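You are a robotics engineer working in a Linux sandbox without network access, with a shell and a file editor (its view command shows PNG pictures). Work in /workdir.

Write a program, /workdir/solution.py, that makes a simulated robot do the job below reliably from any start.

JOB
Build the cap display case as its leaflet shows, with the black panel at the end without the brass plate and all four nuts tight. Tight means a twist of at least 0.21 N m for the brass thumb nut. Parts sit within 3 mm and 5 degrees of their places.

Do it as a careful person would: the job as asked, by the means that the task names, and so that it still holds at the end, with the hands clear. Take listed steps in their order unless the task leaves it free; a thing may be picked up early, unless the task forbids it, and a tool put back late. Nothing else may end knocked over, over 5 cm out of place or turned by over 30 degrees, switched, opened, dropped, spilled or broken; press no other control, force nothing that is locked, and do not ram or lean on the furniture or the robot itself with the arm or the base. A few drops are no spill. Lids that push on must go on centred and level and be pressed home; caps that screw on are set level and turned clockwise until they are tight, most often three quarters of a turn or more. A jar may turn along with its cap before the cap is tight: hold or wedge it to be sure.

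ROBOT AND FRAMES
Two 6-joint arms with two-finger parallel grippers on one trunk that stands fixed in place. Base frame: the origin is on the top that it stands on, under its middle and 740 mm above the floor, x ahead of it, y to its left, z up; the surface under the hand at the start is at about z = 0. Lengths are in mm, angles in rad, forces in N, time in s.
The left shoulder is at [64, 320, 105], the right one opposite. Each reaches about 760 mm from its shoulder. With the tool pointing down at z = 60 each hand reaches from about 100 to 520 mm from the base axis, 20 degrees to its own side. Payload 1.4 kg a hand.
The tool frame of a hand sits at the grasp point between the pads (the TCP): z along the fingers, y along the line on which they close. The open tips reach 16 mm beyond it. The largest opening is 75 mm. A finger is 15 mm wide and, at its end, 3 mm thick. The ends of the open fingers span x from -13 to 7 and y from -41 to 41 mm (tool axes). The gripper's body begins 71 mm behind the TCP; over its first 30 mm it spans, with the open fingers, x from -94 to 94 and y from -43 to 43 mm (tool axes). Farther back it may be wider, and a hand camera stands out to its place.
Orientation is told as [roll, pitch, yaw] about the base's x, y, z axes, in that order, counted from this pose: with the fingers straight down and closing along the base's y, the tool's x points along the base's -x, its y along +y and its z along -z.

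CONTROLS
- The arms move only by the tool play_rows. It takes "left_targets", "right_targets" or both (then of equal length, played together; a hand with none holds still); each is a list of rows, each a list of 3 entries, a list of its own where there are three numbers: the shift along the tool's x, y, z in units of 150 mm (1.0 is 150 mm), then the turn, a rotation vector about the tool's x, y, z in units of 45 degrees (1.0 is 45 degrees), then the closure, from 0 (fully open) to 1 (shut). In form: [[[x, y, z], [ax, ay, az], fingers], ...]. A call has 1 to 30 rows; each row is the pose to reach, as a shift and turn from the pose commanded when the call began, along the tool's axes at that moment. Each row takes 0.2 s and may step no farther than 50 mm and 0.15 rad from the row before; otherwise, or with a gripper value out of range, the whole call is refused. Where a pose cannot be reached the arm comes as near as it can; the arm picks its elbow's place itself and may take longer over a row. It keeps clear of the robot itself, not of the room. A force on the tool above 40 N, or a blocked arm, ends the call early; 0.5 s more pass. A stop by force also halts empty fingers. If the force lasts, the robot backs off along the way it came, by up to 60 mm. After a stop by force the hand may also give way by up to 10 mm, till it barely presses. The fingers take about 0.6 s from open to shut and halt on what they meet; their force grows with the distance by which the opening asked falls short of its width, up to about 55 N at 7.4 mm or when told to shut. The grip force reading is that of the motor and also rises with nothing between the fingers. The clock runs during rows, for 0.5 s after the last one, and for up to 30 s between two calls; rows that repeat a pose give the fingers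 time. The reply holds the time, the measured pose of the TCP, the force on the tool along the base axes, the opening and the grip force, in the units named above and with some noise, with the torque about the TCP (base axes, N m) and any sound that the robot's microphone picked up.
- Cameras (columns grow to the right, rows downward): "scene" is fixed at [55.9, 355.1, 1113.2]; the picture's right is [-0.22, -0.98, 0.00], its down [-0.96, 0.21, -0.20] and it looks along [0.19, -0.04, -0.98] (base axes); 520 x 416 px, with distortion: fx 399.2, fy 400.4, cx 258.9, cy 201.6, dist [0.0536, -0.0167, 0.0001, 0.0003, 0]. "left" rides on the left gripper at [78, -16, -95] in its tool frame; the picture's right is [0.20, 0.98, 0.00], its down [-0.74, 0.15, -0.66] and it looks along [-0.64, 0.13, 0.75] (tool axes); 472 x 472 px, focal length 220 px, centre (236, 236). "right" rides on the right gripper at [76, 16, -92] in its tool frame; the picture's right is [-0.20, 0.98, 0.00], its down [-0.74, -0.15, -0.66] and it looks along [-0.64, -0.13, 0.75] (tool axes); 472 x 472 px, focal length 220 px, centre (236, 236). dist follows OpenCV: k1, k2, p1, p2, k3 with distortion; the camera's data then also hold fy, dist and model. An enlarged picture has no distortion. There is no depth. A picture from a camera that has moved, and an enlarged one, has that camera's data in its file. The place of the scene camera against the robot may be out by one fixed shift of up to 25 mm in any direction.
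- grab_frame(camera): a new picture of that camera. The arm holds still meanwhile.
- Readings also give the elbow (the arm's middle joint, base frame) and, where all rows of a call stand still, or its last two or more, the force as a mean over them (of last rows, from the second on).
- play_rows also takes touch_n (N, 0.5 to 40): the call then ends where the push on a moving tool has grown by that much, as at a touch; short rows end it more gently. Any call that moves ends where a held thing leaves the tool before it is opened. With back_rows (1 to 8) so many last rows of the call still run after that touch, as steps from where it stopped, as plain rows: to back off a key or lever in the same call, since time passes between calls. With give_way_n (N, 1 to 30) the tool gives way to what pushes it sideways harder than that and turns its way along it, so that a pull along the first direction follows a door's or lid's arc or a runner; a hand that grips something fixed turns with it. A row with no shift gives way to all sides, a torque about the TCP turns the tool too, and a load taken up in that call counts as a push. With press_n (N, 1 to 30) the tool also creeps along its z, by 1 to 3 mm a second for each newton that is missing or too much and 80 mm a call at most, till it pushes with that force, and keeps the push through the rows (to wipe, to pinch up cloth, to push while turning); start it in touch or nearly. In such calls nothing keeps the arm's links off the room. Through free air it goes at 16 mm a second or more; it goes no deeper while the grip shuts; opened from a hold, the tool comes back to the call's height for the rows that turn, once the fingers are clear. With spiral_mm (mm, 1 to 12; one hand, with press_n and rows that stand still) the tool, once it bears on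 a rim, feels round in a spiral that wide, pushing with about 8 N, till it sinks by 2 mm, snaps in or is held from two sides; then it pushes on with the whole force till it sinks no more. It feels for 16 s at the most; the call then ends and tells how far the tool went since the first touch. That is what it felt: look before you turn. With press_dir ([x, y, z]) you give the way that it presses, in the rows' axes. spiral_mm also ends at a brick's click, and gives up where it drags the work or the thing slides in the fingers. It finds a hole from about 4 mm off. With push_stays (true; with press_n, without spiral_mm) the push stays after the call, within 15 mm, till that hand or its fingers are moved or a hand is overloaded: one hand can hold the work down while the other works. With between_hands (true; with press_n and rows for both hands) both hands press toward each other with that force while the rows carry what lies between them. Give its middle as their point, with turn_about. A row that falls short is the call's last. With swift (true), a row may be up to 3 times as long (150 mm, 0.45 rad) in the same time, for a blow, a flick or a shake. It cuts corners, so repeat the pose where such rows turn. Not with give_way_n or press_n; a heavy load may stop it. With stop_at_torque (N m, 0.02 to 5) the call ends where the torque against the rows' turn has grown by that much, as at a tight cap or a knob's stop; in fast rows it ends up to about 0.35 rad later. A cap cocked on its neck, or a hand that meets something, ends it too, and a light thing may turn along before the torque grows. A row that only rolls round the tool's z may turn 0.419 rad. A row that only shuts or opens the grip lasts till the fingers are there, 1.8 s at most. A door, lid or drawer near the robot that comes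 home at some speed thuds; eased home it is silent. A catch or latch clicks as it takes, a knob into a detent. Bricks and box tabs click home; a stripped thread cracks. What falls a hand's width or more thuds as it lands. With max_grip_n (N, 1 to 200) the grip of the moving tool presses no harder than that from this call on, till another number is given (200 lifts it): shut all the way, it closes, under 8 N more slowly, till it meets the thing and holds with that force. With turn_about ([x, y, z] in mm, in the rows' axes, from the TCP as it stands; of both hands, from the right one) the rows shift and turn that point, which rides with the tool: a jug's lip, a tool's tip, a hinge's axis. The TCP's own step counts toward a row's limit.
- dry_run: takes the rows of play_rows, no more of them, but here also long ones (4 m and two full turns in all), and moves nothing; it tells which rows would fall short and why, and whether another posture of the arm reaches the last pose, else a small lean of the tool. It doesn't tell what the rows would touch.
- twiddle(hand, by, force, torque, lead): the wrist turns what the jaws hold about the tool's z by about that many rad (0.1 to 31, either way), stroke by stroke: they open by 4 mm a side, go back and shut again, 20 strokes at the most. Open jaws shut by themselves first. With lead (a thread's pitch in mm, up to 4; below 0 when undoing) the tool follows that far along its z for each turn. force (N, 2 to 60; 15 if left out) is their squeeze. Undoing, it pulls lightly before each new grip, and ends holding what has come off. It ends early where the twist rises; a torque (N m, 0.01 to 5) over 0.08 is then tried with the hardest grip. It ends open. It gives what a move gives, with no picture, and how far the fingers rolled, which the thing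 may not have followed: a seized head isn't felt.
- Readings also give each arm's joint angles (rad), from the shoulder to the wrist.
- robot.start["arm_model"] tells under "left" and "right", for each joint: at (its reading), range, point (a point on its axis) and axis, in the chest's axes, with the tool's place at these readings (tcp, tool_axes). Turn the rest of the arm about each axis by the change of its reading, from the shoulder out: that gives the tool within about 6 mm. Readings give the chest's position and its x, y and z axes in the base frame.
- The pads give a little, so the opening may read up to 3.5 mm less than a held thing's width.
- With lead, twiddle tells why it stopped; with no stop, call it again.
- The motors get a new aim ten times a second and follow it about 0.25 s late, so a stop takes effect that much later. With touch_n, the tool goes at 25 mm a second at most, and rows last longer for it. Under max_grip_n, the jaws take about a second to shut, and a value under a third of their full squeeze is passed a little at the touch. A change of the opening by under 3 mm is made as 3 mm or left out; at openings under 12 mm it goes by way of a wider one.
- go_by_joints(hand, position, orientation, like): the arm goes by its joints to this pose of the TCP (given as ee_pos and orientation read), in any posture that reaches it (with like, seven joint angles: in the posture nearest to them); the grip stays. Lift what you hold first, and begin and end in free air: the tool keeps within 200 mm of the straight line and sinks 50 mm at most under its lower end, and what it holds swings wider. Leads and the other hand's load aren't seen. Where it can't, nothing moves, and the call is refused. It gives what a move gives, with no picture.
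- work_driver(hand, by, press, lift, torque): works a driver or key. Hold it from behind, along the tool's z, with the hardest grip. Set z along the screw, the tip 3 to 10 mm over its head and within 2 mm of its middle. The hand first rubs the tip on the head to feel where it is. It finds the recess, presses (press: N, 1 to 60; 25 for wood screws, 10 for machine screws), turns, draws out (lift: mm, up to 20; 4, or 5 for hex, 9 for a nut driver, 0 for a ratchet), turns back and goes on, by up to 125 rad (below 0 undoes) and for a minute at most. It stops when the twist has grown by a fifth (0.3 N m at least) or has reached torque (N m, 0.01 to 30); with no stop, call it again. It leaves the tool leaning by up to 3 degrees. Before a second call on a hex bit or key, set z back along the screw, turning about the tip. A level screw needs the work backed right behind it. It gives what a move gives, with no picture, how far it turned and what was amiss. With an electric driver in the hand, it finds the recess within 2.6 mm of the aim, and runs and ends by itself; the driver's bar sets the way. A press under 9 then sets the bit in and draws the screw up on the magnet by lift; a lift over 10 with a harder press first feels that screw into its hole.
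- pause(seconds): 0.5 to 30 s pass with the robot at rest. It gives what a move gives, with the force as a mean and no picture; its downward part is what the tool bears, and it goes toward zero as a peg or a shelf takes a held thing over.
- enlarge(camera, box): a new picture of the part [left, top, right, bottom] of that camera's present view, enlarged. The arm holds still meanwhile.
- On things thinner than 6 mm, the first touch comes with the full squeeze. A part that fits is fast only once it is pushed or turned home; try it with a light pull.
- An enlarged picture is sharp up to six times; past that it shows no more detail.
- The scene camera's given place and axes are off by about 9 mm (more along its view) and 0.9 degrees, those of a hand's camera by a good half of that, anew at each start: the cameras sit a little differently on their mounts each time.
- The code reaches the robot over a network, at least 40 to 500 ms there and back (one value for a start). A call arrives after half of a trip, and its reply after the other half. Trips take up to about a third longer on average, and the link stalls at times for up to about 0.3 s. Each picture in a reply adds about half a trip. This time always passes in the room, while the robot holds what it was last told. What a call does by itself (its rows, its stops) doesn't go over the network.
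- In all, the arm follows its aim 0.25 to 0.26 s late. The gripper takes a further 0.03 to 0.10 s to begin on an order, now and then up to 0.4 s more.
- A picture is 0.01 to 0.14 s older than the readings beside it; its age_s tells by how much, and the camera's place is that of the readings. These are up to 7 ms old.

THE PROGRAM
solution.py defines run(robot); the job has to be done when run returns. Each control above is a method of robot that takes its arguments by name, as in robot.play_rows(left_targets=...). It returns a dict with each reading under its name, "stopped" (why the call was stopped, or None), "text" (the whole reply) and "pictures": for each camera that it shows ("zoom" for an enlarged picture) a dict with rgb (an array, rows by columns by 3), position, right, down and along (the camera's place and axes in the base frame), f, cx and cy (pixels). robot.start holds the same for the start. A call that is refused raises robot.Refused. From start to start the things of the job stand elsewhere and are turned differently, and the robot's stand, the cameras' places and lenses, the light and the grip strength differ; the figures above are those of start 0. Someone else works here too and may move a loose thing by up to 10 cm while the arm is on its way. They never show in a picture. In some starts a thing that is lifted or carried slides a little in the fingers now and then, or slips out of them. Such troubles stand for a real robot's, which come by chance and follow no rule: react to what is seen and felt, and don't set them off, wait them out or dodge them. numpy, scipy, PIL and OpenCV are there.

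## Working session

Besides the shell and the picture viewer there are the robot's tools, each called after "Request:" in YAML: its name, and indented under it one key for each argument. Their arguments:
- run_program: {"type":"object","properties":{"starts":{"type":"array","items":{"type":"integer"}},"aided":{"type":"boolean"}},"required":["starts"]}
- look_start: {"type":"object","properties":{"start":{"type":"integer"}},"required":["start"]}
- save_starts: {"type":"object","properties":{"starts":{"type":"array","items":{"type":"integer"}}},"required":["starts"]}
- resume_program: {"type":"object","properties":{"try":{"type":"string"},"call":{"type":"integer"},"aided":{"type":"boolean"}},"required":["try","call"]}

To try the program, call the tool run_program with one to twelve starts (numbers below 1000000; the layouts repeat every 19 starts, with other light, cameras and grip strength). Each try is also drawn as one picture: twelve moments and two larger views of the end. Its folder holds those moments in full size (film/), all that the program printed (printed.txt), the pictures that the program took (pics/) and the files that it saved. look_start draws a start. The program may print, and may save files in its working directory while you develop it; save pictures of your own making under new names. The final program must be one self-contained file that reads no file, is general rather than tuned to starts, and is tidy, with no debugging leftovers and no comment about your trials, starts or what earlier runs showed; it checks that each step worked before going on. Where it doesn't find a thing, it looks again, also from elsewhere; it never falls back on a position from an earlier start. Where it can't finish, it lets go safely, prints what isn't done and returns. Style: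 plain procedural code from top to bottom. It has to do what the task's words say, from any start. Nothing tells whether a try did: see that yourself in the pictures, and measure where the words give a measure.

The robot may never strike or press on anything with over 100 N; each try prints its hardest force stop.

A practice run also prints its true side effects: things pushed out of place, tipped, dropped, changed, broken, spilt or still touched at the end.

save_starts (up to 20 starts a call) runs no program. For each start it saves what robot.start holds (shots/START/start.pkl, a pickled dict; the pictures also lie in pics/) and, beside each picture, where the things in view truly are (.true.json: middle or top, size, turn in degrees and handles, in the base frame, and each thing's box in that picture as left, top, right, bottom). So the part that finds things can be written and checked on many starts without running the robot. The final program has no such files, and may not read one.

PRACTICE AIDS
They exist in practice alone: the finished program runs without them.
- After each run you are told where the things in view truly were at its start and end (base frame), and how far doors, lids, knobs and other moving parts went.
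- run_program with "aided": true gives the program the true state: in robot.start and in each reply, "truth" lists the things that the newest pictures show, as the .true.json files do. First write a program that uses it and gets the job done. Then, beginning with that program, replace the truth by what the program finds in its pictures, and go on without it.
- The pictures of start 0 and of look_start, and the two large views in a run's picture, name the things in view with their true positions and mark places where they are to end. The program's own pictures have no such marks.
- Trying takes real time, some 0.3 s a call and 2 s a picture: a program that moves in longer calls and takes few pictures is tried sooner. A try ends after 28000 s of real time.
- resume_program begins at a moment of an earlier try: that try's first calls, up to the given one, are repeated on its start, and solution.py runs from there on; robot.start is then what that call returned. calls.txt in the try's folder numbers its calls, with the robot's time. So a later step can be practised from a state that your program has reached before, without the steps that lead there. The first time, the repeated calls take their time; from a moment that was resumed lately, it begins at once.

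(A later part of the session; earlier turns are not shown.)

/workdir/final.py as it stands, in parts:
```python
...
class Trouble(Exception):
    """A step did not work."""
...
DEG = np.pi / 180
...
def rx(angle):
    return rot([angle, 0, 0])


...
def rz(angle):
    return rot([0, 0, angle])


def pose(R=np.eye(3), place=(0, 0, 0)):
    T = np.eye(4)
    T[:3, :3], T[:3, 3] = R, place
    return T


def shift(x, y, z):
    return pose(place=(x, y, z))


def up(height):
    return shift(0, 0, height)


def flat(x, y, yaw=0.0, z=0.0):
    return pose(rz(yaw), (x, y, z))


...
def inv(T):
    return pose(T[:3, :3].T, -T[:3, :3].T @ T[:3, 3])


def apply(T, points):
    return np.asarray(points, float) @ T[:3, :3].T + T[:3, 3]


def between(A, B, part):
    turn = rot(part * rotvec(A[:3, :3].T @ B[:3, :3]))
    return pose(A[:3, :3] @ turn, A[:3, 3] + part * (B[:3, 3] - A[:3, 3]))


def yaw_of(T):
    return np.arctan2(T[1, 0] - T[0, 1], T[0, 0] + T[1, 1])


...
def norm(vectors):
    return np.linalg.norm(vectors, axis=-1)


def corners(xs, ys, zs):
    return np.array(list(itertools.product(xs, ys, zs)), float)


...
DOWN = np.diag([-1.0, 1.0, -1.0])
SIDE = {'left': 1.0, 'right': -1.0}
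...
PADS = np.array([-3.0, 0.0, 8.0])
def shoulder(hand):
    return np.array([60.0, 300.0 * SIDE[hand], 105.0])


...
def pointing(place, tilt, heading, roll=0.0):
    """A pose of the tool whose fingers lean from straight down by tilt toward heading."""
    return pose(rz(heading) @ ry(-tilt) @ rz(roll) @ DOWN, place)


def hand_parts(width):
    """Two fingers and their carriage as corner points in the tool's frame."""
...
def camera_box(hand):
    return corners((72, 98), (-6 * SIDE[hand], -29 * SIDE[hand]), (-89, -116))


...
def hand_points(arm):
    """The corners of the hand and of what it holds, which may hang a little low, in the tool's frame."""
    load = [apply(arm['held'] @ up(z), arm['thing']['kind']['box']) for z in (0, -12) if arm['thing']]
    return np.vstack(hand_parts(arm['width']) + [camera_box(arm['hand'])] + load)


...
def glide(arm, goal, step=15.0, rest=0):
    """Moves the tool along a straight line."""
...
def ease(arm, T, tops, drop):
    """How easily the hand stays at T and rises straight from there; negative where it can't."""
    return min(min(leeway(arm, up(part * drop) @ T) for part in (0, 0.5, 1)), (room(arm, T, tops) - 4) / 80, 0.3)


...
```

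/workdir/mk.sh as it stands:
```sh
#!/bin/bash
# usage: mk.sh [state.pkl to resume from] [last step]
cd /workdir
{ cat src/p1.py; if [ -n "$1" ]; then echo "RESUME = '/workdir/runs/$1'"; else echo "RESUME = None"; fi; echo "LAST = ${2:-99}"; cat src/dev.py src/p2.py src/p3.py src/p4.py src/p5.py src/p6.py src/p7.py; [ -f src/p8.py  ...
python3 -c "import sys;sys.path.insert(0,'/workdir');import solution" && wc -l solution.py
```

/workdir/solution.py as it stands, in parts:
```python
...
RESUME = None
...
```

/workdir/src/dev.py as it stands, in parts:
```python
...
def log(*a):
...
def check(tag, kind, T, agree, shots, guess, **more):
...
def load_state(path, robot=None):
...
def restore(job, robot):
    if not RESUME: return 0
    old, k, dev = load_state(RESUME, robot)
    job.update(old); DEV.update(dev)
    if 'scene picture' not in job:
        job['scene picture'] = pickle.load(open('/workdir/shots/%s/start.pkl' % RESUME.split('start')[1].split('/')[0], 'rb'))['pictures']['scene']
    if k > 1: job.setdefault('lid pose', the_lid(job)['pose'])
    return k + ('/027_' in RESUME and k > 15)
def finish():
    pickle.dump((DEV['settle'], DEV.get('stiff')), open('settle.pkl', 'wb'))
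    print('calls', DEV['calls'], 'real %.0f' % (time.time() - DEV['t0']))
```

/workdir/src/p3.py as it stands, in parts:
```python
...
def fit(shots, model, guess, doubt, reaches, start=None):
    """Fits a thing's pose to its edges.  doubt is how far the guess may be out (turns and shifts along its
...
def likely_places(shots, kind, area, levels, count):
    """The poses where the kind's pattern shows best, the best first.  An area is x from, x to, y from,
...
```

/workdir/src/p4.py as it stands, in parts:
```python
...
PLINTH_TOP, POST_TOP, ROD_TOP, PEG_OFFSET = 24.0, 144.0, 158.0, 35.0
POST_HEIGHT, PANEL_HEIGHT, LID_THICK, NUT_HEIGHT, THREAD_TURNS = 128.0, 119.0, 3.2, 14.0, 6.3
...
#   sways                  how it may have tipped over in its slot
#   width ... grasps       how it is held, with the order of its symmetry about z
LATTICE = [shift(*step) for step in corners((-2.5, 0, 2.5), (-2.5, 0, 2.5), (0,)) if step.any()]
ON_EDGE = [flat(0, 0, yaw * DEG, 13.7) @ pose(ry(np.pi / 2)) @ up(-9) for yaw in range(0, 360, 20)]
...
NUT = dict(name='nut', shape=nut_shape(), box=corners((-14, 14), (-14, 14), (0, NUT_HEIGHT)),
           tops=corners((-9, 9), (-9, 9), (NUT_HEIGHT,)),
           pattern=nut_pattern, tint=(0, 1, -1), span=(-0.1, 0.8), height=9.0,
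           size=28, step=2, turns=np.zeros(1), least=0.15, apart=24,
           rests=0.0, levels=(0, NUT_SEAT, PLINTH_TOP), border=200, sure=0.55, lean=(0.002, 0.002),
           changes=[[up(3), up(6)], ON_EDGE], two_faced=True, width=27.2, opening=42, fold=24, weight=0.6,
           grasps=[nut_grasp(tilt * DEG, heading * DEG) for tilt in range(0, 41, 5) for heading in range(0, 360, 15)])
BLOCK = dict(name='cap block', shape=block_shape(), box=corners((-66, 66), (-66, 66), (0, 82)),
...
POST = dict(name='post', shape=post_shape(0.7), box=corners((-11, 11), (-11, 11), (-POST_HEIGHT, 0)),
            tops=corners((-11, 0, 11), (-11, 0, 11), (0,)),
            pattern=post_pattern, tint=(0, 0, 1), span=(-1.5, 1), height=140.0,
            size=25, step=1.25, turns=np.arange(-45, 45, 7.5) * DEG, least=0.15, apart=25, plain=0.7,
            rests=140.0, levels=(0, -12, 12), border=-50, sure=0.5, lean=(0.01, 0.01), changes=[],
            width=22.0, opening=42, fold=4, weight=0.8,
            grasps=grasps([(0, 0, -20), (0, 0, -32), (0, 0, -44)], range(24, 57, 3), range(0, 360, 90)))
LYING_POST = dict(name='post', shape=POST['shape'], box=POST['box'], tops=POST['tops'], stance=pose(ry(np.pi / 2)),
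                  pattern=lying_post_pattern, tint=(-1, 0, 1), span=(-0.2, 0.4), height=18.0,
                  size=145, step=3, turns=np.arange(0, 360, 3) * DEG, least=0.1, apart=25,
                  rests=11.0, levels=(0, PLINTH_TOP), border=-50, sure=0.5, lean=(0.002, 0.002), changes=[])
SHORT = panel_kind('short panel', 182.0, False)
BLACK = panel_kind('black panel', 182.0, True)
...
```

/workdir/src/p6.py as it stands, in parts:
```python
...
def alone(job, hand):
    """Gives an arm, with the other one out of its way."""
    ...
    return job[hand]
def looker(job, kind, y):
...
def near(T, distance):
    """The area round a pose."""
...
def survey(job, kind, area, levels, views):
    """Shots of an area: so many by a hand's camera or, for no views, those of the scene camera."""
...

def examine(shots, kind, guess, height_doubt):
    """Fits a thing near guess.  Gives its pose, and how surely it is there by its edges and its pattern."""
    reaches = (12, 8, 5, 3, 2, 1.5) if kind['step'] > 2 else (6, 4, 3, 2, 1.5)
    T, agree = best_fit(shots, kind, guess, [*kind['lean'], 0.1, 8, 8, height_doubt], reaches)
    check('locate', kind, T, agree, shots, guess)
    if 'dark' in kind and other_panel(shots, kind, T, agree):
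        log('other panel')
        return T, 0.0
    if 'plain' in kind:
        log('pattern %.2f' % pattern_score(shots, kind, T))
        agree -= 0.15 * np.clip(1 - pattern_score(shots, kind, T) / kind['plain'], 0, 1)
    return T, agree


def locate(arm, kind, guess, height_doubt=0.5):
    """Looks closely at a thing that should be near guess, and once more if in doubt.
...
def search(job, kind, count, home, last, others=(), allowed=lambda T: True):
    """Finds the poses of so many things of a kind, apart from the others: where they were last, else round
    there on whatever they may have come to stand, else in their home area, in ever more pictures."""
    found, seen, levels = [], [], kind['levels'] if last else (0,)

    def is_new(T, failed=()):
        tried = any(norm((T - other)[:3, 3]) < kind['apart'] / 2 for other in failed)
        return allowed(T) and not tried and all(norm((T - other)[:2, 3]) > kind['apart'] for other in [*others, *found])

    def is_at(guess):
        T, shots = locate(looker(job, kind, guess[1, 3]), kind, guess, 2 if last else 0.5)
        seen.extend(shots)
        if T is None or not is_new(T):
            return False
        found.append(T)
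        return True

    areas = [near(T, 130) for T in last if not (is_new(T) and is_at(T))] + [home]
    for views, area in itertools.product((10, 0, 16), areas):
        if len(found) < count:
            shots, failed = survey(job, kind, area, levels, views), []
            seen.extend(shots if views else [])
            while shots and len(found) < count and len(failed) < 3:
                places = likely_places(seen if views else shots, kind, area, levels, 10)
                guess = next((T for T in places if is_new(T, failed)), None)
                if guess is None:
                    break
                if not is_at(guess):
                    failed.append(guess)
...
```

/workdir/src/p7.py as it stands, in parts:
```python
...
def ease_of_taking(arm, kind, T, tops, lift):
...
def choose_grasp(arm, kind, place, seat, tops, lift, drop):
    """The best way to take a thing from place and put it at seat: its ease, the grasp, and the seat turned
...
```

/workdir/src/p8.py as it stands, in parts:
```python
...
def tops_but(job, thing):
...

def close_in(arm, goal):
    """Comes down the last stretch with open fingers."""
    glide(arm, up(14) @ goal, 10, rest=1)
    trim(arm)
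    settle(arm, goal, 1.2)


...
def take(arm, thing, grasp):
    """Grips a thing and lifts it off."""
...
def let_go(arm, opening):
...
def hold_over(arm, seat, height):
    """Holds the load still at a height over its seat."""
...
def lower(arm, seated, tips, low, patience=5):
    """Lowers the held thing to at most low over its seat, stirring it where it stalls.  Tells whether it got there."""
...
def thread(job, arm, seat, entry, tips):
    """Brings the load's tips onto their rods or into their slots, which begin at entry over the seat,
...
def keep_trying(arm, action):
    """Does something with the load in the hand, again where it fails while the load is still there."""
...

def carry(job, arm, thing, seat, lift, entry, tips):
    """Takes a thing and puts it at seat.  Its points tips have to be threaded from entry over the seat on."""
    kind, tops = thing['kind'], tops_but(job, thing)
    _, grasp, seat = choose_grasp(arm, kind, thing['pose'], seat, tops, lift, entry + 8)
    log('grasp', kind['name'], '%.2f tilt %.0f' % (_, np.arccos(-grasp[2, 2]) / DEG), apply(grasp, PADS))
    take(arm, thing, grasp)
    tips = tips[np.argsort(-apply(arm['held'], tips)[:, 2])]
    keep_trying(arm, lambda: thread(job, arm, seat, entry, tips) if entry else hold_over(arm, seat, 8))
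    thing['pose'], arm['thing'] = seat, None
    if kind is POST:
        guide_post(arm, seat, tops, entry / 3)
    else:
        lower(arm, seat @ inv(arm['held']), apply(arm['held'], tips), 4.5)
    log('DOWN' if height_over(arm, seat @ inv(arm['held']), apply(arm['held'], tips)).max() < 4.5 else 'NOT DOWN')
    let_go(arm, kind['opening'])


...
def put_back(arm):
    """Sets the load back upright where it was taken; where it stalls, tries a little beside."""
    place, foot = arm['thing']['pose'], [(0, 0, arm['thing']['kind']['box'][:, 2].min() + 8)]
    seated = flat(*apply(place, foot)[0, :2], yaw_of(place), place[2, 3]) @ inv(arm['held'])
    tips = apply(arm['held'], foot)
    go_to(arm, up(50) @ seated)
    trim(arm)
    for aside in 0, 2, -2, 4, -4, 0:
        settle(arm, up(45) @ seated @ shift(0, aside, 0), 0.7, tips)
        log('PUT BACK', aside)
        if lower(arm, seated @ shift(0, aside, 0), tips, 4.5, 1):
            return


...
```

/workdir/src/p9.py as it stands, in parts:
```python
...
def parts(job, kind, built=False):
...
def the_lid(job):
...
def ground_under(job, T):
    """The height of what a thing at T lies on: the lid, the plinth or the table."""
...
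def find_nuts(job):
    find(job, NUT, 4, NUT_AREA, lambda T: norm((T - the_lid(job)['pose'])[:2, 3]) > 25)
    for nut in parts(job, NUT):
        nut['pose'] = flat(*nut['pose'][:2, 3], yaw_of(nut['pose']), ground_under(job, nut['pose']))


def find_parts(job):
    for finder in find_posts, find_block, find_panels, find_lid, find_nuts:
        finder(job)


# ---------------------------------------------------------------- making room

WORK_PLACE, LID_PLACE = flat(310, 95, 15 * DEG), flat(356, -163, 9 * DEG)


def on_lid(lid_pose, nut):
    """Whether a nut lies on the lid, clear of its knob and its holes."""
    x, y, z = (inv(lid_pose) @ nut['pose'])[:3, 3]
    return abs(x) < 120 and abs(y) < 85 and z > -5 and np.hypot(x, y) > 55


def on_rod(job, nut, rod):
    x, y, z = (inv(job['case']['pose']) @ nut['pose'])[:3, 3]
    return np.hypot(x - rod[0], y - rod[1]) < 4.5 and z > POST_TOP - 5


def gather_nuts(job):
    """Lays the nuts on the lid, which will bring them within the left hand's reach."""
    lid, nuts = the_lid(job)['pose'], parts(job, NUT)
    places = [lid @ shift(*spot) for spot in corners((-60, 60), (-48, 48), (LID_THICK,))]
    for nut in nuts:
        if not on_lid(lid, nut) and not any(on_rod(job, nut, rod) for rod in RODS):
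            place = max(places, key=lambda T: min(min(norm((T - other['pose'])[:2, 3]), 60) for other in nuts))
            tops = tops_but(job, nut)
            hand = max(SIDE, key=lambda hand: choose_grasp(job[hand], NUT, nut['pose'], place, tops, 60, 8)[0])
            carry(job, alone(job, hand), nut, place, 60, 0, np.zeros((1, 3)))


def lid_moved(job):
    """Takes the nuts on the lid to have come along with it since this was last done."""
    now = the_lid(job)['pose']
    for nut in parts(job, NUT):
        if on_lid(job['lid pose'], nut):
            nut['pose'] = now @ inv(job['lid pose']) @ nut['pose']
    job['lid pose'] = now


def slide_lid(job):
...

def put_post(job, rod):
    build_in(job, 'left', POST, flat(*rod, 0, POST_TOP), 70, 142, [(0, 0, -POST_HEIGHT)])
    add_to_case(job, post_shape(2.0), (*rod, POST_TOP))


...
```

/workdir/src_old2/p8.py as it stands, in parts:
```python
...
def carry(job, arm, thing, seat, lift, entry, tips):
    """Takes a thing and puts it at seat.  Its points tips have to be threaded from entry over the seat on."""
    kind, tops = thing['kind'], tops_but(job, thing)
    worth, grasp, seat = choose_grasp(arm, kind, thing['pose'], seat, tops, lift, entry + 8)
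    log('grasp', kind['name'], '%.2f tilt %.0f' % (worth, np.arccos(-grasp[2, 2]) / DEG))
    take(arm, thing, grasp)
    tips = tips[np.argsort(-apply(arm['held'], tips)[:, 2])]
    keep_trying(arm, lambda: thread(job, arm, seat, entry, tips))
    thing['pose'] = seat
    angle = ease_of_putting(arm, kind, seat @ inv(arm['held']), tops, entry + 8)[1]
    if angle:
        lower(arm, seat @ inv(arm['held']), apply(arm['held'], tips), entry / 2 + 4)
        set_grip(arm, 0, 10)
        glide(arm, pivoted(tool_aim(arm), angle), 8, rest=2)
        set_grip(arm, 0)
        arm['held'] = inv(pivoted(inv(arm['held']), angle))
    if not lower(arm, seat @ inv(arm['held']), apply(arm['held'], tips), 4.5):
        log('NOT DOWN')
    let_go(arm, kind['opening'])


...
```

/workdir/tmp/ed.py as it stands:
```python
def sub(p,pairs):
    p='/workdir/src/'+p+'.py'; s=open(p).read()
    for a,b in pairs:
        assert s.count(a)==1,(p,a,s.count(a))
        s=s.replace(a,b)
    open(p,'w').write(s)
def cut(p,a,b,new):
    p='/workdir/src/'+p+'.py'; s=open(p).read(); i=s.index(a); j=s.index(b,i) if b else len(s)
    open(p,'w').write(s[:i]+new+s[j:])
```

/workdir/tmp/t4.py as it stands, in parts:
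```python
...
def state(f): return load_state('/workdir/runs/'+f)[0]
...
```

```bash
cd /workdir/tmp; python3 v5.py 247,665,11 130 032_start52/k10 032_start52/k11
```

```text
[568, 528, 493, 470, 444, 434, 430, 401, 383, 381, 329, 276, 231, 223, 217, 217, 214, 209, 161, 152, 146, 142, 142, 140, 127, 118, 117, 116, 116, 114, 112, 112, 105, 105, 105, 102, 101, 99, 98, 97, 97, 97, 87, 87, 87, 86, 82, 81, 81, 81, 80, 80, 80, 80, 80, 80, 80, 79, 77, 77, 77, 77, 75, 75, 74, 74, 74, 73, 72, 71, 71, 70, 70, 69, 66, 66, 66, 66, 65, 63, 63]
```

View /workdir/tmp/a.png

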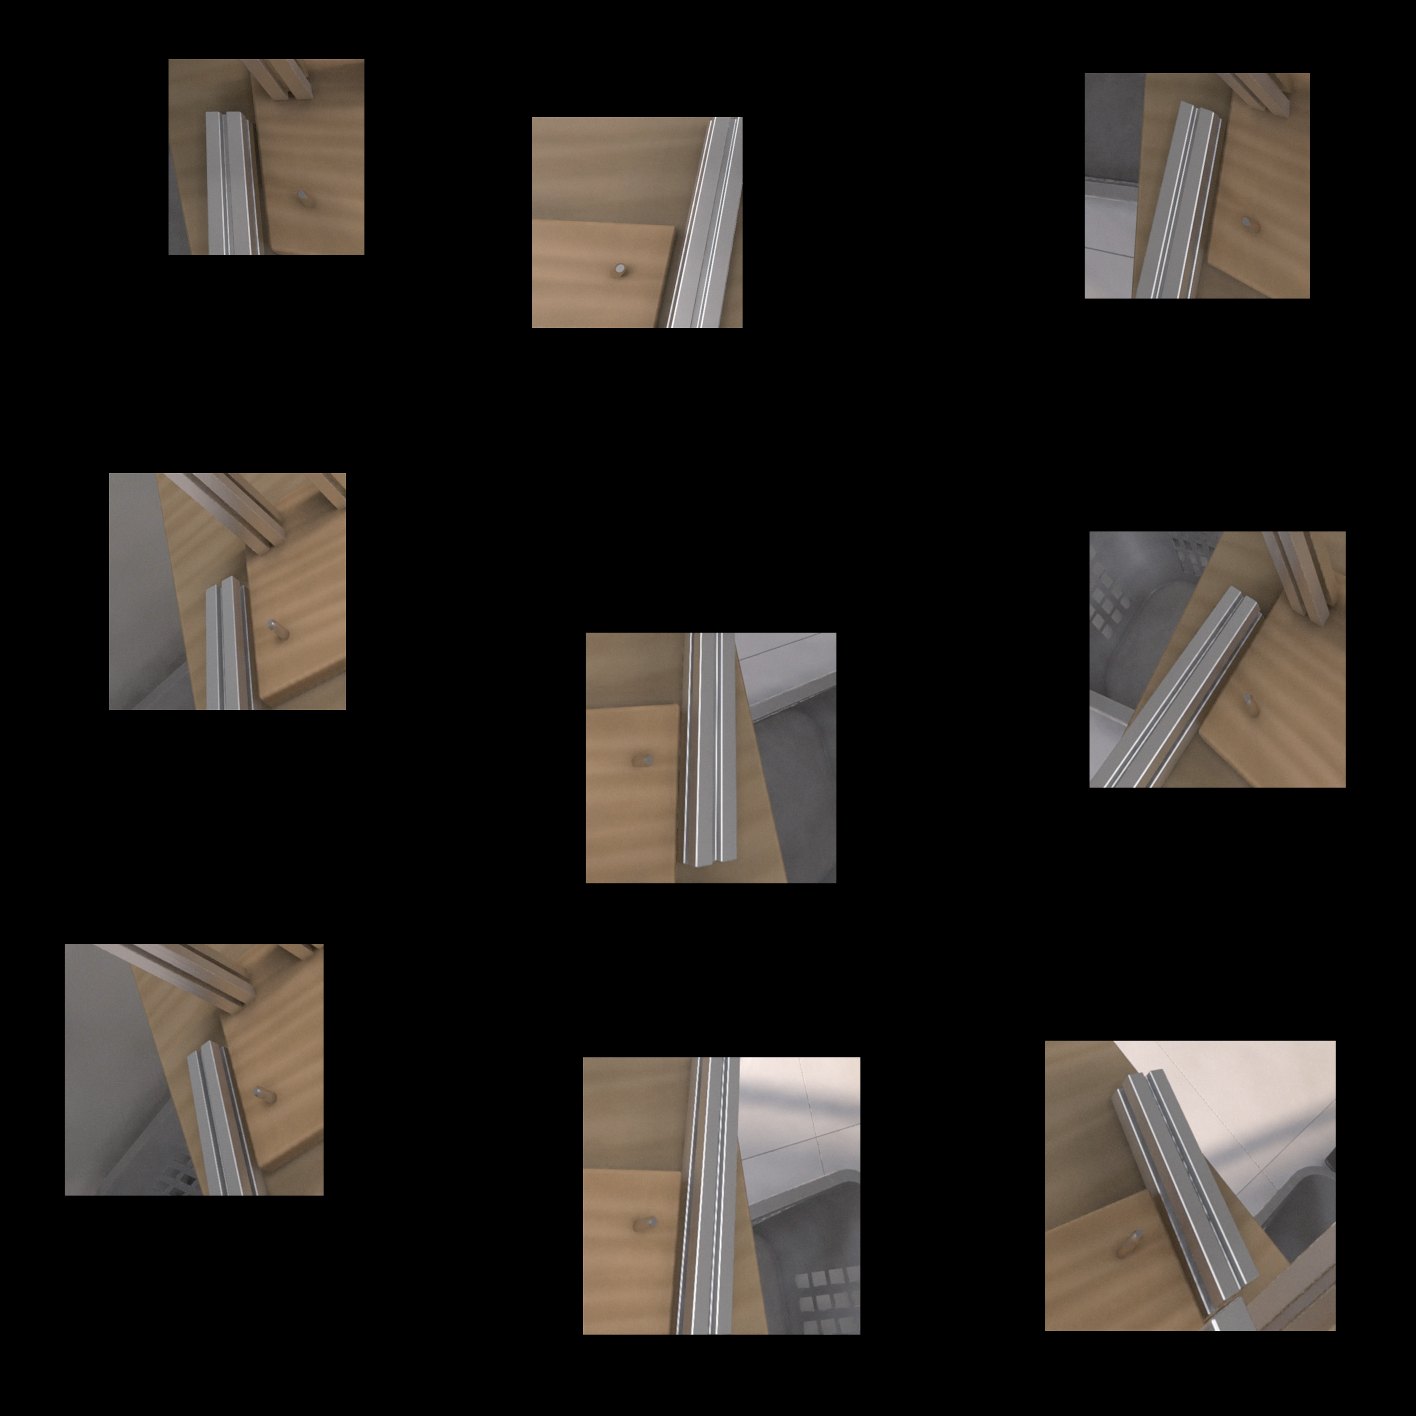

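```bash
cd /workdir; cat > tmp/e3.py <<'E'
import sys; sys.path.insert(0,'/workdir/tmp')
from ed import *
sub('p4',[("""                  rests=11.0, levels=(0, PLINTH_TOP), border=-50, sure=0.5, lean=(0.002, 0.002), changes=[])
""","""                  rests=11.0, levels=(0, PLINTH_TOP), border=-50, sure=0.58, lean=(0.002, 0.002),
                  changes=[[up(-64) @ pose(rx(yaw * DEG), (0, y, 0)) @ up(64)
                            for yaw in range(-24, 25, 4) for y in (-6, 0, 6)], [up(z) for z in range(-24, 25, 6)]] * 2)
""")])
E
python3 tmp/e3.py; cd tmp;  python3 t15.py '035_start55/k0995_survey*' '032_start52/k10*survey_post*' '035_start40/k*survey_post*' 2>&1 | head -70
cat > t16.py <<'E'
from t4 import *
job=state('035_start55/state7.pkl'); arm=job['left']
print('min take tilt by radius / heading (z pads 13)')
for r in range(150,560,40):
    row=[]
    for h in (0,30,60,90,-45,-90):
        ok=[t for t in range(-30,41,5) if ease(arm,pointing(shoulder('left')*[1,1,0]+[r*np.cos(.3),r*np.sin(.3),13],t*DEG,.3+h*DEG)@shift(*-PADS),np.array([[9e3,0,0]]),45)>0.03]
        row.append((ok[0],ok[-1]) if ok else None)
    puts=[[t for t in range(-30,101,5) if ease(arm,pointing(shoulder('left')*[1,1,0]+[r*np.cos(.3),r*np.sin(.3),z],t*DEG,.3)@shift(*-PADS),np.array([[9e3,0,0]]),45)>0.03] for z in (18,108,160)]
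    print(r,row,'puts',[(p[0],p[-1]) if p else None for p in puts])
for t in range(-35,60,5):
    P=apply(pointing((0,0,0),t*DEG,0)@shift(*-PADS),np.vstack(hand_parts(42)[2:]+[camera_box('left')]+[p[4:] for p in hand_parts(42)[:2]]))
    Q=apply(pointing((0,0,0),t*DEG,0)@shift(*-PADS),hand_parts(42)[0][:4])
    print(t,P[:,2].min().round(1),Q[:,2].min().round(1),end=' | ')
E
python3 t16.py
```

```text
032_start52/k1037_survey_post.pkl [125.44 385.44 490.59 750.59  -0.24] 0.5s
    [248. 658.  11.] yaw -5 score 0.15 fit [246.2 666.    9.8] -15.0 agree 0.61
    [246. 659.  11.] yaw 172 score 0.14 fit [246.4 666.    9.8] 165.0 agree 0.60
    [252. 670.  11.] yaw 160 score 0.13 fit [246.5 666.1   9.7] 164.9 agree 0.60
    [227. 643.  35.] yaw 166 score 0.13 fit [250.8 638.1  34.4] 165.3 agree 0.44
032_start52/k1067_survey_post.pkl [ 20 450 400 780   0] 0.3s
    [246. 669.  11.] yaw -15 score 0.15 fit [246.5 666.8   9.7] -15.2 agree 0.51
    [247. 668.  11.] yaw 165 score 0.14 fit [247.  666.8   9.7] 164.7 agree 0.54
    [246. 658.  11.] yaw 180 score 0.13 fit [247.5 667.4   8.4] 164.8 agree 0.55
    [269. 494.  11.] yaw -168 score 0.14 fit [266.3 491.4  15.1] -167.1 agree 0.28
035_start40/k0198_survey_post.pkl [ 20 450 400 780   0] 0.3s
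    [441. 697.  11.] yaw -177 score 0.10 fit [438.  697.7  10.4] -179.3 agree 0.26
    [468. 698.  11.] yaw -174 score 0.10 fit [483.9 692.   15.2] -175.4 agree 0.29
    [414. 694.  11.] yaw 180 score 0.08 fit [414.9 691.1  13.3] 178.5 agree 0.26
    [492. 705.  11.] yaw -162 score 0.11 fit [477.4 673.3  13.3] -143.3 agree 0.33
035_start55/k0995_survey_post.pkl [ 20 450 400 780   0] 0.3s
    [264. 389.  11.] yaw 144 score 0.36 fit [262.4 389.9  12.2] 142.1 agree 0.77
    [243. 404.  11.] yaw 144 score 0.27 fit [262.4 390.   12.7] 141.8 agree 0.78
    [285. 374.  11.] yaw 144 score 0.27 fit [262.4 390.1  12.9] 141.8 agree 0.77
    [222. 419.  11.] yaw 144 score 0.19 fit [254.7 395.9  12.3] 142.1 agree 0.59
min take tilt by radius / heading (z pads 13)
150 [(-30, -10), (-30, 40), (-30, 40), (-30, 30), (-30, 25), (-30, 30)] puts [(-30, -10), (5, 15), (20, 40)]
190 [(-30, 10), (-30, 40), (-30, 40), (-30, 35), (-30, 30), (-30, 35)] puts [(-30, 10), (0, 30), (15, 50)]
230 [(-25, 40), (-25, 40), (-30, 40), (-30, 40), (-30, 40), (-30, 40)] puts [(-25, 50), (0, 75), (15, 85)]
270 [(-20, 40), (-20, 40), (-30, 40), (-30, 40), (-25, 40), (-30, 40)] puts [(-20, 55), (0, 75), (15, 90)]
310 [(-15, 40), (-15, 40), (-30, 40), (-30, 40), (-20, 40), (-30, 40)] puts [(-15, 65), (5, 80), (15, 90)]
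350 [(-10, 40), (-10, 40), (-20, 40), (-30, 40), (-15, 40), (-30, 40)] puts [(-10, 75), (5, 85), (15, 95)]
390 [(-5, 40), (-5, 40), (-15, 40), (-30, 40), (-10, 40), (-30, 40)] puts [(-5, 75), (10, 90), (20, 100)]
430 [(0, 40), (0, 40), (-5, 40), (-30, 40), (0, 40), (-30, 40)] puts [(5, 80), (15, 90), (25, 100)]
470 [(10, 40), (10, 40), (10, 40), (-10, 15), (10, 40), (-10, 15)] puts [(10, 85), (20, 95), (30, 100)]
510 [(20, 40), (20, 40), (25, 40), None, (20, 40), None] puts [(20, 85), (30, 95), (35, 100)]
550 [(25, 40), (30, 40), None, None, (35, 40), None] puts [(25, 90), (35, 100), (45, 100)]
-35 -1.2 -12.3 | -30 8.6 -11.9 | -25 18.2 -11.5 | -20 27.7 -10.9 | -15 35.0 -10.3 | -10 41.0 -9.6 | -5 46.7 -8.8 | 0 52.0 -8.0 | 5 51.0 -8.8 | 10 49.6 -9.6 | 15 47.9 -10.3 | 20 45.8 -10.9 | 25 43.3 -11.5 | 30 33.5 -11.9 | 35 21.5 -12.3 | 40 9.4 -12.6 | 45 -2.8 -12.7 | 50 -15.0 -12.8 | 55 -27.1 -12.8 | 
```

```bash
cd /workdir; cat > tmp/e4.py <<'E'
import sys; sys.path.insert(0,'/workdir/tmp')
from ed import *
sub('p4',[("""two_faced=True, width=27.2, opening=42, fold=24, weight=0.6,
""","""two_faced=True, handles=[up(9)], set_down=(18, 30 * DEG),
           width=27.2, opening=42, fold=24, weight=0.6,
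"""),
("""            width=22.0, opening=42, fold=4, weight=0.8,
""","""            handles=[up(-20), up(20 - POST_HEIGHT) @ pose(rx(np.pi))], set_down=(POST_HEIGHT - 20, 2 * DEG),
            width=22.0, opening=42, fold=4, weight=0.8,
"""),
("""#   width ... grasps       how""","""#   handles, set_down      where the pads take it once it has fallen over, with z toward the end that is to come up;
#                          the pads' height as it is set down again, and the lean from which it then rights itself
#   width ... grasps       how"""),
("sure=0.58, lean=(0.002, 0.002),\n                  changes=[[up(-64)","sure=0.54, lean=(0.002, 0.002),\n                  changes=[[up(-64)"),
])
sub('p6',[("""def examine(shots, kind, guess, height_doubt):
""","""def right_way_up(shots, T):
    \"\"\"The pose of a nut that lies flat at T, with its collar below or on top.  Only the near half of a collar
    on top shows, so it is taken to be there where it agrees nearly as well as a plain top.\"\"\"
    over, doubt = up(17.9) @ pose(rx(np.pi)), [0.002] * 3 + [3] * 3
    upright, plain, collared = T if T[2, 2] > 0 else T @ over, 0, 0
    for shot in shots:
        seen, share, _ = fit([shot], NUT['shape'], upright, doubt, (6, 4, 3, 2, 1.5))
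        plain, collared = plain + share, collared + fit([shot], NUT['shape'], seen @ over, doubt, (2, 1.5))[1]
    log('collar %.2f' % (collared / max(plain, 1e-6)))
    return upright @ over if collared > 0.86 * plain else upright


def examine(shots, kind, guess, height_doubt):
"""),
("""    check('locate', kind, T, agree, shots, guess)
""","""    if kind is NUT and abs(T[2, 2]) > 0.7:
        T = right_way_up(shots, T)
    check('locate', kind, T, agree, shots, guess)
"""),
("""    def is_at(guess):
        T, shots = locate(looker(job, kind, guess[1, 3]), kind, guess, 2 if last else 0.5)
""","""    def is_at(form, guess):
        T, shots = locate(looker(job, kind, guess[1, 3]), form, guess, 2 if last else 0.5)
"""),
])
cut('p6',"    areas = [near(T, 130) for T in last","    if len(found) < count:\n        raise","""    def try_places(form, shots, area):
        failed = []
        while shots and len(found) < count and len(failed) < 3:
            places = likely_places(shots, form, area, form['levels'] if last else (0,), 10)
            guess = next((T for T in places if is_new(T, failed)), None)
            if guess is None:
                break
            if not is_at(form, guess):
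                failed.append(guess)

    areas = [near(T, 130) for T in last if not (is_new(T) and is_at(kind, T))] + [home]
    for views, area in itertools.product((10, 0, 16), areas):
        if len(found) < count:
            shots = survey(job, kind, area, kind['levels'] if last else (0,), views)
            seen.extend(shots if views else [])
            for form in (POST, LYING_POST) if kind is POST and last else (kind,):
                try_places(form, seen if views else shots, area)
""")
sub('p6',[("    found, seen, levels = [], [], kind['levels'] if last else (0,)\n","    found, seen = [], []\n")])
sub('p4',[("two_faced=True, ","")])
open('/workdir/src/p7.py','a').write('''

def grips_from_above(handle, ground):
    """Poses of the tool that take a fallen thing by its handle, closing across its axis."""
    headings = np.arctan2(handle[1, 2], handle[0, 2]) + np.arange(0, 360, 15 if handle[2, 2] < -0.7 else 180) * DEG
    return [pointing((*handle[:2, 3], ground + 11 + abs(tilt) / 10), tilt * DEG, heading) @ shift(*-PADS)
            for tilt in range(-30, 41, 5) for heading in headings]


def ways_of_setting_down(arm, height, tops, source):
    """For each tilt of the hand, its best pose over a free spot of the table near source, with its ease."""
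    ways, points = {}, hand_points(arm)
    for reach, bearing in itertools.product(range(250, 420, 40), np.arange(-70, 71, 7) * DEG):
        spot = shoulder(arm['hand']) * [1, 1, 0] + rz(bearing) @ [reach, 0, height]
        gap = norm((tops - spot)[:, :2]).min()
        for tilt in range(-30, 91, 5) if gap > 45 and -290 < spot[1] < 580 else ():
            T = pointing(spot, tilt * DEG, bearing) @ shift(*-PADS)
            easy = min(ease(arm, T, tops, 45), apply(T, points)[:, 2].min() / 40, 0.06)
            worth = easy + min(gap, 90) / 3000 - norm(spot - source) / 20000
            if easy > 0.02 and worth > ways.get(tilt, (-9,))[0]:
                ways[tilt] = worth, T
    return list(ways.values())


def choose_turn(arm, thing, ground, tops):
    """The best way to turn a fallen thing toward upright: its worth, the grasp, and the thing's pose as it is let go."""
    kind, best = thing['kind'], (-9, None, None)
    height, enough = kind['set_down']
    ways = ways_of_setting_down(arm, height, tops, thing['pose'][:3, 3])
    for handle in thing['pose'] @ kind['handles']:
        for grip in grips_from_above(handle, ground):
            taking = min(ease_of_taking(arm, kind, grip, tops, 45), 0.15) * (1 - arm['whim'] * arm['dice'].random())
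            for putting, T in ways if taking > 0.01 else ():
                lean = np.arccos(np.clip((T @ inv(grip) @ handle)[2, 2], -1, 1))
                worth = taking + putting - max(lean, enough) - np.arccos(-grip[2, 2]) / 20
                if worth > best[0] and (kind is NUT or lean < enough):
                    best = worth, inv(thing['pose']) @ grip, T @ inv(grip) @ thing['pose']
    return best
''')
sub('p8',[("""    keep_trying(arm, lambda: thread(job, arm, seat, entry, tips) if entry else hold_over(arm, seat, 8))
""","""    keep_trying(arm, lambda: thread(job, arm, seat, entry, tips))
"""),
("""def carry(job, arm, thing, seat, lift, entry, tips):
""","""def move_over(arm, thing, grasp, seat, tops):
    \"\"\"Takes a thing and sets it down at seat.  Where the way is free it is carried low, so that it can't fall far.\"\"\"
    take(arm, thing, grasp)
    way = [up(40) @ between(thing['pose'] @ grasp, seat @ grasp, part) for part in np.linspace(0, 1, 30)]
    if all(T[2, 3] < 75 and T[1, 3] > -360 and ease_of_taking(arm, thing['kind'], T, tops, 0) > 0.01 for T in way):
        log('low way')
        glide(arm, way[0])
        glide(arm, way[-1], 25)
    keep_trying(arm, lambda: hold_over(arm, seat, 8))
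    thing['pose'], arm['thing'] = seat, None
    lower(arm, seat @ grasp, PADS[None], 4.5)
    let_go(arm, thing['kind']['opening'])


def carry(job, arm, thing, seat, lift, entry, tips):
"""),
("""    \"\"\"Sets the load back upright where it was taken; where it stalls, tries a little beside.\"\"\"
    place, foot = arm['thing']['pose'], [(0, 0, arm['thing']['kind']['box'][:, 2].min() + 8)]
    seated = flat(*apply(place, foot)[0, :2], yaw_of(place), place[2, 3]) @ inv(arm['held'])
    tips = apply(arm['held'], foot)
""","""    \"\"\"Sets the load back where it was taken; where it stalls, tries a little beside.\"\"\"
    place, foot = arm['thing']['pose'], [(0, 0, arm['thing']['kind']['box'][:, 2].min() + 8)]
    if not fallen(arm['thing']):
        place = flat(*apply(place, foot)[0, :2], yaw_of(place), place[2, 3])
    seated, tips = place @ inv(arm['held']), apply(arm['held'], foot)
"""),
("""def close_in(arm, goal):
""","""def fallen(thing):
    return thing['pose'][2, 2] < 0.7


def close_in(arm, goal):
"""),
])
sub('p9',[("""        nut['pose'] = flat(*nut['pose'][:2, 3], yaw_of(nut['pose']), ground_under(job, nut['pose']))
""","""        if not fallen(nut):
            nut['pose'] = flat(*nut['pose'][:2, 3], yaw_of(nut['pose']), ground_under(job, nut['pose']))
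"""),
("""        finder(job)


# ---------------------------------------------------------------- making room
""","""        finder(job)
    tall = [apply(thing['pose'], thing['kind']['tops']) for thing in job['things'] if thing['pose'][2, 3] > 100]
    job['stands'] = np.vstack(tall) * [1, 1, 0] + [0, 0, 25]


# ---------------------------------------------------------------- setting up what has fallen over

def obstacles(job, thing):
    \"\"\"The tops of the other things, with the flat ones and the stands in which the tall parts came.\"\"\"
    flats = [apply(other['pose'], corners(np.linspace(-164, 164, 12), np.linspace(-116, 116, 9), (top,)))
             for other, top in ((job['case'], PLINTH_TOP), (the_lid(job), LID_THICK))]
    return np.vstack([tops_but(job, thing), job['stands'], *flats])


def turn_up(job, thing):
    \"\"\"Sets a fallen post or nut down on a free spot, turned as far toward upright as a hand can.
    A nut that lay upside down comes to stand on its edge first.\"\"\"
    kind, tops, ground = thing['kind'], obstacles(job, thing), ground_under(job, thing['pose'])
    turns = {hand: choose_turn(job[hand], thing, ground, tops) for hand in (SIDE if kind is NUT else ['left'])}
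    hand = max(turns, key=lambda hand: turns[hand][0])
    _, grasp, seat = turns[hand]
    if grasp is None:
        raise Trouble(f"the fallen {kind['name']} is out of reach")
    log('TURN', hand, '%.2f' % _, 'from', thing['pose'][:3, 3], thing['pose'][:3, 2], 'tilt %.0f' % (np.arccos(-(thing['pose'] @ grasp)[2, 2]) / DEG), 'to', seat[:3, 3], seat[:3, 2], 'tilt %.0f' % (np.arccos(-(seat @ grasp)[2, 2]) / DEG))
    move_over(alone(job, hand), thing, grasp, seat, tops)
    thing['pose'] = flat(*apply(seat, kind['box'].mean(0))[:2], yaw_of(seat @ grasp @ pose(DOWN)), -kind['box'][:, 2].min())


def set_upright(job, kind, finder):
    \"\"\"Turns up the parts of a kind that have fallen over, looking after each turn how they have come to rest.\"\"\"
    for _ in range(10):
        thing = next(filter(fallen, parts(job, kind)), None)
        if thing is None:
            return
        turn_up(job, thing)
        finder(job)
    raise Trouble(f"the {kind['name']} does not stay upright")


# ---------------------------------------------------------------- making room
"""),
("""    lid, nuts = the_lid(job)['pose'], parts(job, NUT)
""","""    set_upright(job, NUT, find_nuts)
    lid, nuts = the_lid(job)['pose'], parts(job, NUT)
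"""),
("""            hand = max(SIDE, key=lambda hand: choose_grasp(job[hand], NUT, nut['pose'], place, tops, 60, 8)[0])
            carry(job, alone(job, hand), nut, place, 60, 0, np.zeros((1, 3)))
""","""            choices = {hand: choose_grasp(job[hand], NUT, nut['pose'], place, tops, 60, 16) for hand in SIDE}
            hand = max(choices, key=lambda hand: choices[hand][0])
            move_over(alone(job, hand), nut, *choices[hand][1:], tops)
"""),
("""def put_post(job, rod):
""","""def put_post(job, rod):
    set_upright(job, POST, find_posts)
"""),
])
sub('dev',[("""    if k > 1: job.setdefault('lid pose', the_lid(job)['pose'])
""","""    if k > 1: job.setdefault('lid pose', the_lid(job)['pose'])
    if k > 1 and 'stands' not in job and os.path.exists(RESUME.rsplit('/', 1)[0] + '/state2.pkl'):
        job['stands'] = np.vstack([apply(t['pose'], t['kind']['tops']) for t in load_state(RESUME.rsplit('/', 1)[0] + '/state2.pkl')[0]['things'] if t['pose'][2, 3] > 100]) * [1, 1, 0] + [0, 0, 25]
""")])
E
python3 tmp/e4.py; ./mk.sh; cat > tmp/t17.py <<'E'
from t4 import *
def st(run,k):
    job=state(f'{run}/state{k}.pkl')
    job['stands']=np.vstack([apply(t['pose'], t['kind']['tops']) for t in state(f'{run}/state2.pkl')['things'] if t['pose'][2, 3] > 100]) * [1, 1, 0] + [0, 0, 25]
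    return job
def show(job,thing):
    t0=time.time(); tops,ground=obstacles(job,thing),ground_under(job,thing['pose'])
    for h in (SIDE if thing['kind'] is NUT else ['left']):
        w,g,s=choose_turn(job[h],thing,ground,tops)
        if g is None: print('  ',h,'none'); continue
        A,B=thing['pose']@g,s@g
        way=[up(40)@between(A,B,p) for p in np.linspace(0,1,30)]
        print('  ',h,'%.2f'%w,'take',A[:3,3].round(0),'tilt %.0f'%(np.arcsin(-A[2,0])/DEG),'put',B[:3,3].round(0),'tilt %.0f'%(np.arcsin(-B[2,0])/DEG),'lean %.0f'%(np.arccos(np.clip(s[2,2],-1,1))/DEG),'low',min(ease_of_taking(job[h],thing['kind'],T,tops,0) for T in way).round(2),'%.1fs'%(time.time()-t0))
OVER=up(14)@pose(rx(np.pi))
if __name__=='__main__':
  job=st('035_start55',7); p=parts(job,POST)[0]
  for x,y,yaw,z in (263,390,142,11),(263,390,50,11),(263,390,100,11),(263,390,10,11),(246,666,-15,11),(300,280,30,11),(400,250,-40,11),(330,180,10,35),(200,80,100,35):
    p['pose']=flat(x,y,yaw*DEG,z)@LYING_POST['stance']@up(64); print('post',x,y,yaw); show(job,p)
  job=st('035_start43',2); p=parts(job,NUT)[0]
  for x,y,z in (441,-346,0),(482,-319,0),(560,-200,0),(300,-100,3.2),(410,20,3.2),(200,-260,0):
    for n,S in ('over',OVER),('rim',ON_EDGE[0]),('rim',ON_EDGE[5]),('rim',ON_EDGE[9]):
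        p['pose']=flat(x,y,0,z)@S; print(n,x,y); show(job,p)
  job=st('035_start43',16); p=parts(job,NUT)[0]
  for x,y,z in (380,62,147.2),(355,154,147.2),(262,29,147.2),(520,40,0):
    for n,S in ('over',OVER),('rim',ON_EDGE[5]):
        p['pose']=flat(x,y,0,z)@S; print(n,x,y); show(job,p)
E
cd tmp; python3 t17.py
```

```text
2179 solution.py
post 263 390 142
   left 0.19 take [295. 365.  19.] tilt -0 put [419. 344. 105.] tilt 90 lean 180 low 0.18 0.5s
post 263 390 50
   left 0.04 take [234. 355.  22.] tilt -30 put [333. 368. 109.] tilt 60 lean 180 low 0.03 0.5s
post 263 390 100
   left 0.19 take [270. 350.  19.] tilt -0 put [419. 344. 105.] tilt 90 lean 180 low 0.18 0.5s
post 263 390 10
   left 0.10 take [303. 397.  19.] tilt 0 put [419. 344. 105.] tilt 90 lean 0 low 0.06 0.5s
post 246 666 -15
   left 0.19 take [206. 677.  19.] tilt -0 put [419. 344. 105.] tilt 90 lean 180 low -0.26 0.5s
post 300 280 30
   left 0.20 take [336. 300.  19.] tilt -0 put [419. 344. 105.] tilt 90 lean 0 low 0.18 0.5s
post 400 250 -40
   left none
post 330 180 10
   left 0.05 take [372. 187.  44.] tilt -10 put [379. 339. 106.] tilt 80 lean 0 low -0.07 0.5s
post 200 80 100
   left none
over 441 -346
   left noneTraceback (most recent call last):
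  File "/workdir/tmp/t17.py", line 22, in <module>
    p['pose']=flat(x,y,0,z)@S; print(n,x,y); show(job,p)
                                             ~~~~^^^^^^^
  File "/workdir/tmp/t17.py", line 13, in show
    print('  ',h,'%.2f'%w,'take',A[:3,3].round(0),'tilt %.0f'%(np.arcsin(-A[2,0])/DEG),'put',B[:3,3].round(0),'tilt %.0f'%(np.arcsin(-B[2,0])/DEG),'lean %.0f'%(np.arccos(np.clip(s[2,2],-1,1))/DEG),'low',min(ease_of_taking(job[h],thing['kind'],T,tops,0) for T in way).round(2),'%.1fs'%(time.time()-t0))
                                                                                                                                                                                                           ^^^^^^^^^^^^^^^^^^^^^^^^^^^^^^^^^^^^^^^^^^^^^^^^^^^^^^^^^^^^^^^^^^^^^
AttributeError: 'float' object has no attribute 'round'
```

```bash
cd /workdir; cat > tmp/e5.py <<'E'
import sys; sys.path.insert(0,'/workdir/tmp')
from ed import *
sub('p7',[("""            easy = min(ease(arm, T, tops, 45), apply(T, points)[:, 2].min() / 40, 0.06)
            worth = easy + min(gap, 90) / 3000 - norm(spot - source) / 20000
            if easy > 0.02 and worth > ways.get(tilt, (-9,))[0]:
""","""            easy, lowest = min(ease(arm, T, tops, 45), 0.1), apply(T, points)[:, 2].min()
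            worth = easy + min(lowest, 30) / 600 + min(gap, 90) / 3000 - norm(spot - source) / 20000
            if easy > 0.02 and lowest > 2 and worth > ways.get(tilt, (-9,))[0]:
"""),
("min(ease_of_taking(arm, kind, grip, tops, 45), 0.15)","min(ease_of_taking(arm, kind, grip, tops, 45), 0.1)")])
E
python3 tmp/e5.py; cd tmp; sed -i "s/min(ease_of_taking(job\[h\],thing\['kind'\],T,tops,0) for T in way).round(2)/round(min(ease_of_taking(job[h],thing['kind'],T,tops,0) for T in way),2)/" t17.py; python3 t17.py | grep -v "left none" | paste -sd' ' | sed 's/s \(post\|over\|rim\)/\n\1/g'
```

```text
post 263 390 142    left 0.22 take [297. 363.  21.] tilt -15 put [333. 368. 107.] tilt 75 lean 180 low 0.26 0.6
post 263 390 50    left 0.13 take [234. 355.  22.] tilt -30 put [333. 368. 109.] tilt 60 lean 180 low 0.03 0.5
post 263 390 100    left 0.22 take [270. 347.  21.] tilt -15 put [333. 368. 107.] tilt 75 lean 180 low 0.26 0.5
post 263 390 10    left 0.15 take [305. 397.  20.] tilt -10 put [372. 378. 106.] tilt 80 lean 0 low 0.03 0.5
post 246 666 -15    left 0.22 take [204. 677.  21.] tilt -15 put [372. 378. 107.] tilt 75 lean 180 low -0.29 0.5
post 300 280 30    left 0.23 take [337. 302.  21.] tilt -15 put [339. 334. 107.] tilt 75 lean 0 low 0.19 0.5
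post 400 250 -40 post 330 180 10    left 0.14 take [372. 187.  44.] tilt -10 put [379. 339. 106.] tilt 80 lean 0 low -0.07 0.6
post 200 80 100 over 441 -346    right -1.55 take [ 441. -347.   22.] tilt -30 put [ 380. -261.   21.] tilt 50 lean 100 low 0.16 0.7
rim 441 -346    right -0.42 take [ 439. -346.   20.] tilt -5 put [ 380. -261.   21.] tilt 50 lean 35 low 0.1 0.2
rim 441 -346    right -0.31 take [ 441. -348.   20.] tilt -10 put [ 380. -261.   21.] tilt 50 lean 30 low 0.3 0.2
rim 441 -346    right -0.52 take [ 434. -346.   19.] tilt 40 put [ 386. -260.   26.] tilt -10 lean 40 low 0.11 0.2
over 482 -319    right -1.55 take [ 482. -318.   22.] tilt -30 put [ 380. -261.   21.] tilt 50 lean 100 low 0.18 0.7
rim 482 -319    right -0.51 take [ 479. -319.   19.] tilt -0 put [ 380. -261.   21.] tilt 50 lean 40 low 0.09 0.2
rim 482 -319    right -0.31 take [ 482. -321.   20.] tilt -10 put [ 380. -261.   21.] tilt 50 lean 30 low 0.3 0.2
rim 482 -319    right -0.52 take [ 475. -319.   19.] tilt 40 put [ 386. -260.   26.] tilt -10 lean 40 low 0.11 0.2
over 560 -200    right -1.55 take [ 560. -201.   22.] tilt -30 put [ 380. -261.   21.] tilt 50 lean 100 low 0.2 0.6
rim 560 -200    right -0.85 take [ 554. -200.   19.] tilt 20 put [ 380. -261.   21.] tilt 50 lean 60 low 0.27 0.2
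rim 560 -200    right none rim 560 -200    right -0.52 take [ 553. -200.   19.] tilt 40 put [ 386. -260.   26.] tilt -10 lean 40 low 0.11 0.2
over 300 -100    right -1.55 take [ 300. -101.   25.] tilt -30 put [ 372. -222.   21.] tilt 50 lean 100 low 0.3 0.8
rim 300 -100    right -0.32 take [ 298. -100.   23.] tilt -10 put [ 372. -222.   21.] tilt 50 lean 30 low 0.21 0.2
rim 300 -100    right -0.31 take [ 300. -102.   23.] tilt -10 put [ 372. -222.   21.] tilt 50 lean 30 low 0.28 0.2
rim 300 -100    right -0.52 take [ 293. -100.   22.] tilt 40 put [ 386. -260.   26.] tilt -10 lean 40 low 0.11 0.2
over 410 20    right -1.56 take [410.  19.  25.] tilt -30 put [ 372. -222.   21.] tilt 50 lean 100 low 0.21 0.8
rim 410 20    right -0.69 take [406.  20.  22.] tilt 10 put [ 372. -222.   21.] tilt 50 lean 50 low 0.11 0.2
rim 410 20    right -0.73 take [411.  16.  22.] tilt 10 put [ 372. -222.   21.] tilt 50 lean 50 low 0.04 0.2
rim 410 20    right -0.53 take [403.  20.  22.] tilt 40 put [ 386. -260.   26.] tilt -10 lean 40 low 0.11 0.2
over 200 -260    right -1.56 take [ 200. -261.   22.] tilt -30 put [ 380. -261.   21.] tilt 50 lean 100 low 0.11 0.7
rim 200 -260    right -0.32 take [ 198. -260.   20.] tilt -10 put [ 380. -261.   21.] tilt 50 lean 30 low 0.15 0.2
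rim 200 -260    right -0.32 take [ 200. -262.   20.] tilt -10 put [ 380. -261.   21.] tilt 50 lean 30 low 0.13 0.2
rim 200 -260    right -1.25 take [ 197. -260.   19.] tilt -0 put [ 386. -260.   26.] tilt -10 lean 80 low 0.09 0.2
over 380 62    left -1.59 take [380.  63. 170.] tilt -30 put [302. 300.  21.] tilt 50 lean 100 low -0.28 0.5s    right -1.94 take [374.  58. 166.] tilt 40 put [ 265. -157.   27.] tilt -20 lean 120 low -0.19 1.4
rim 380 62    left -0.36 take [379.  69. 166.] tilt 40 put [308. 330.  27.] tilt -20 lean 30 low -0.22 0.3s    right none over 355 154    left -1.55 take [354. 153. 170.] tilt -30 put [302. 300.  21.] tilt 50 lean 100 low -0.23 0.6s    right none rim 355 154    left -0.32 take [355. 155. 169.] tilt -25 put [303. 300.  23.] tilt 35 lean 30 low -0.24 0.3s    right none over 262 29    left -1.56 take [261.  29. 170.] tilt -30 put [302. 300.  21.] tilt 50 lean 100 low -1.04 0.6s    right -1.55 take [261.  29. 170.] tilt -30 put [ 291. -138.   21.] tilt 50 lean 100 low -0.3 1.5
rim 262 29    left -0.36 take [261.  36. 166.] tilt 40 put [308. 330.  27.] tilt -20 lean 30 low -0.34 0.3s    right -0.95 take [263.  23. 167.] tilt 25 put [ 291. -138.   21.] tilt 50 lean 65 low -0.22 1.0
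over 520 40    right none rim 520 40    right none
```

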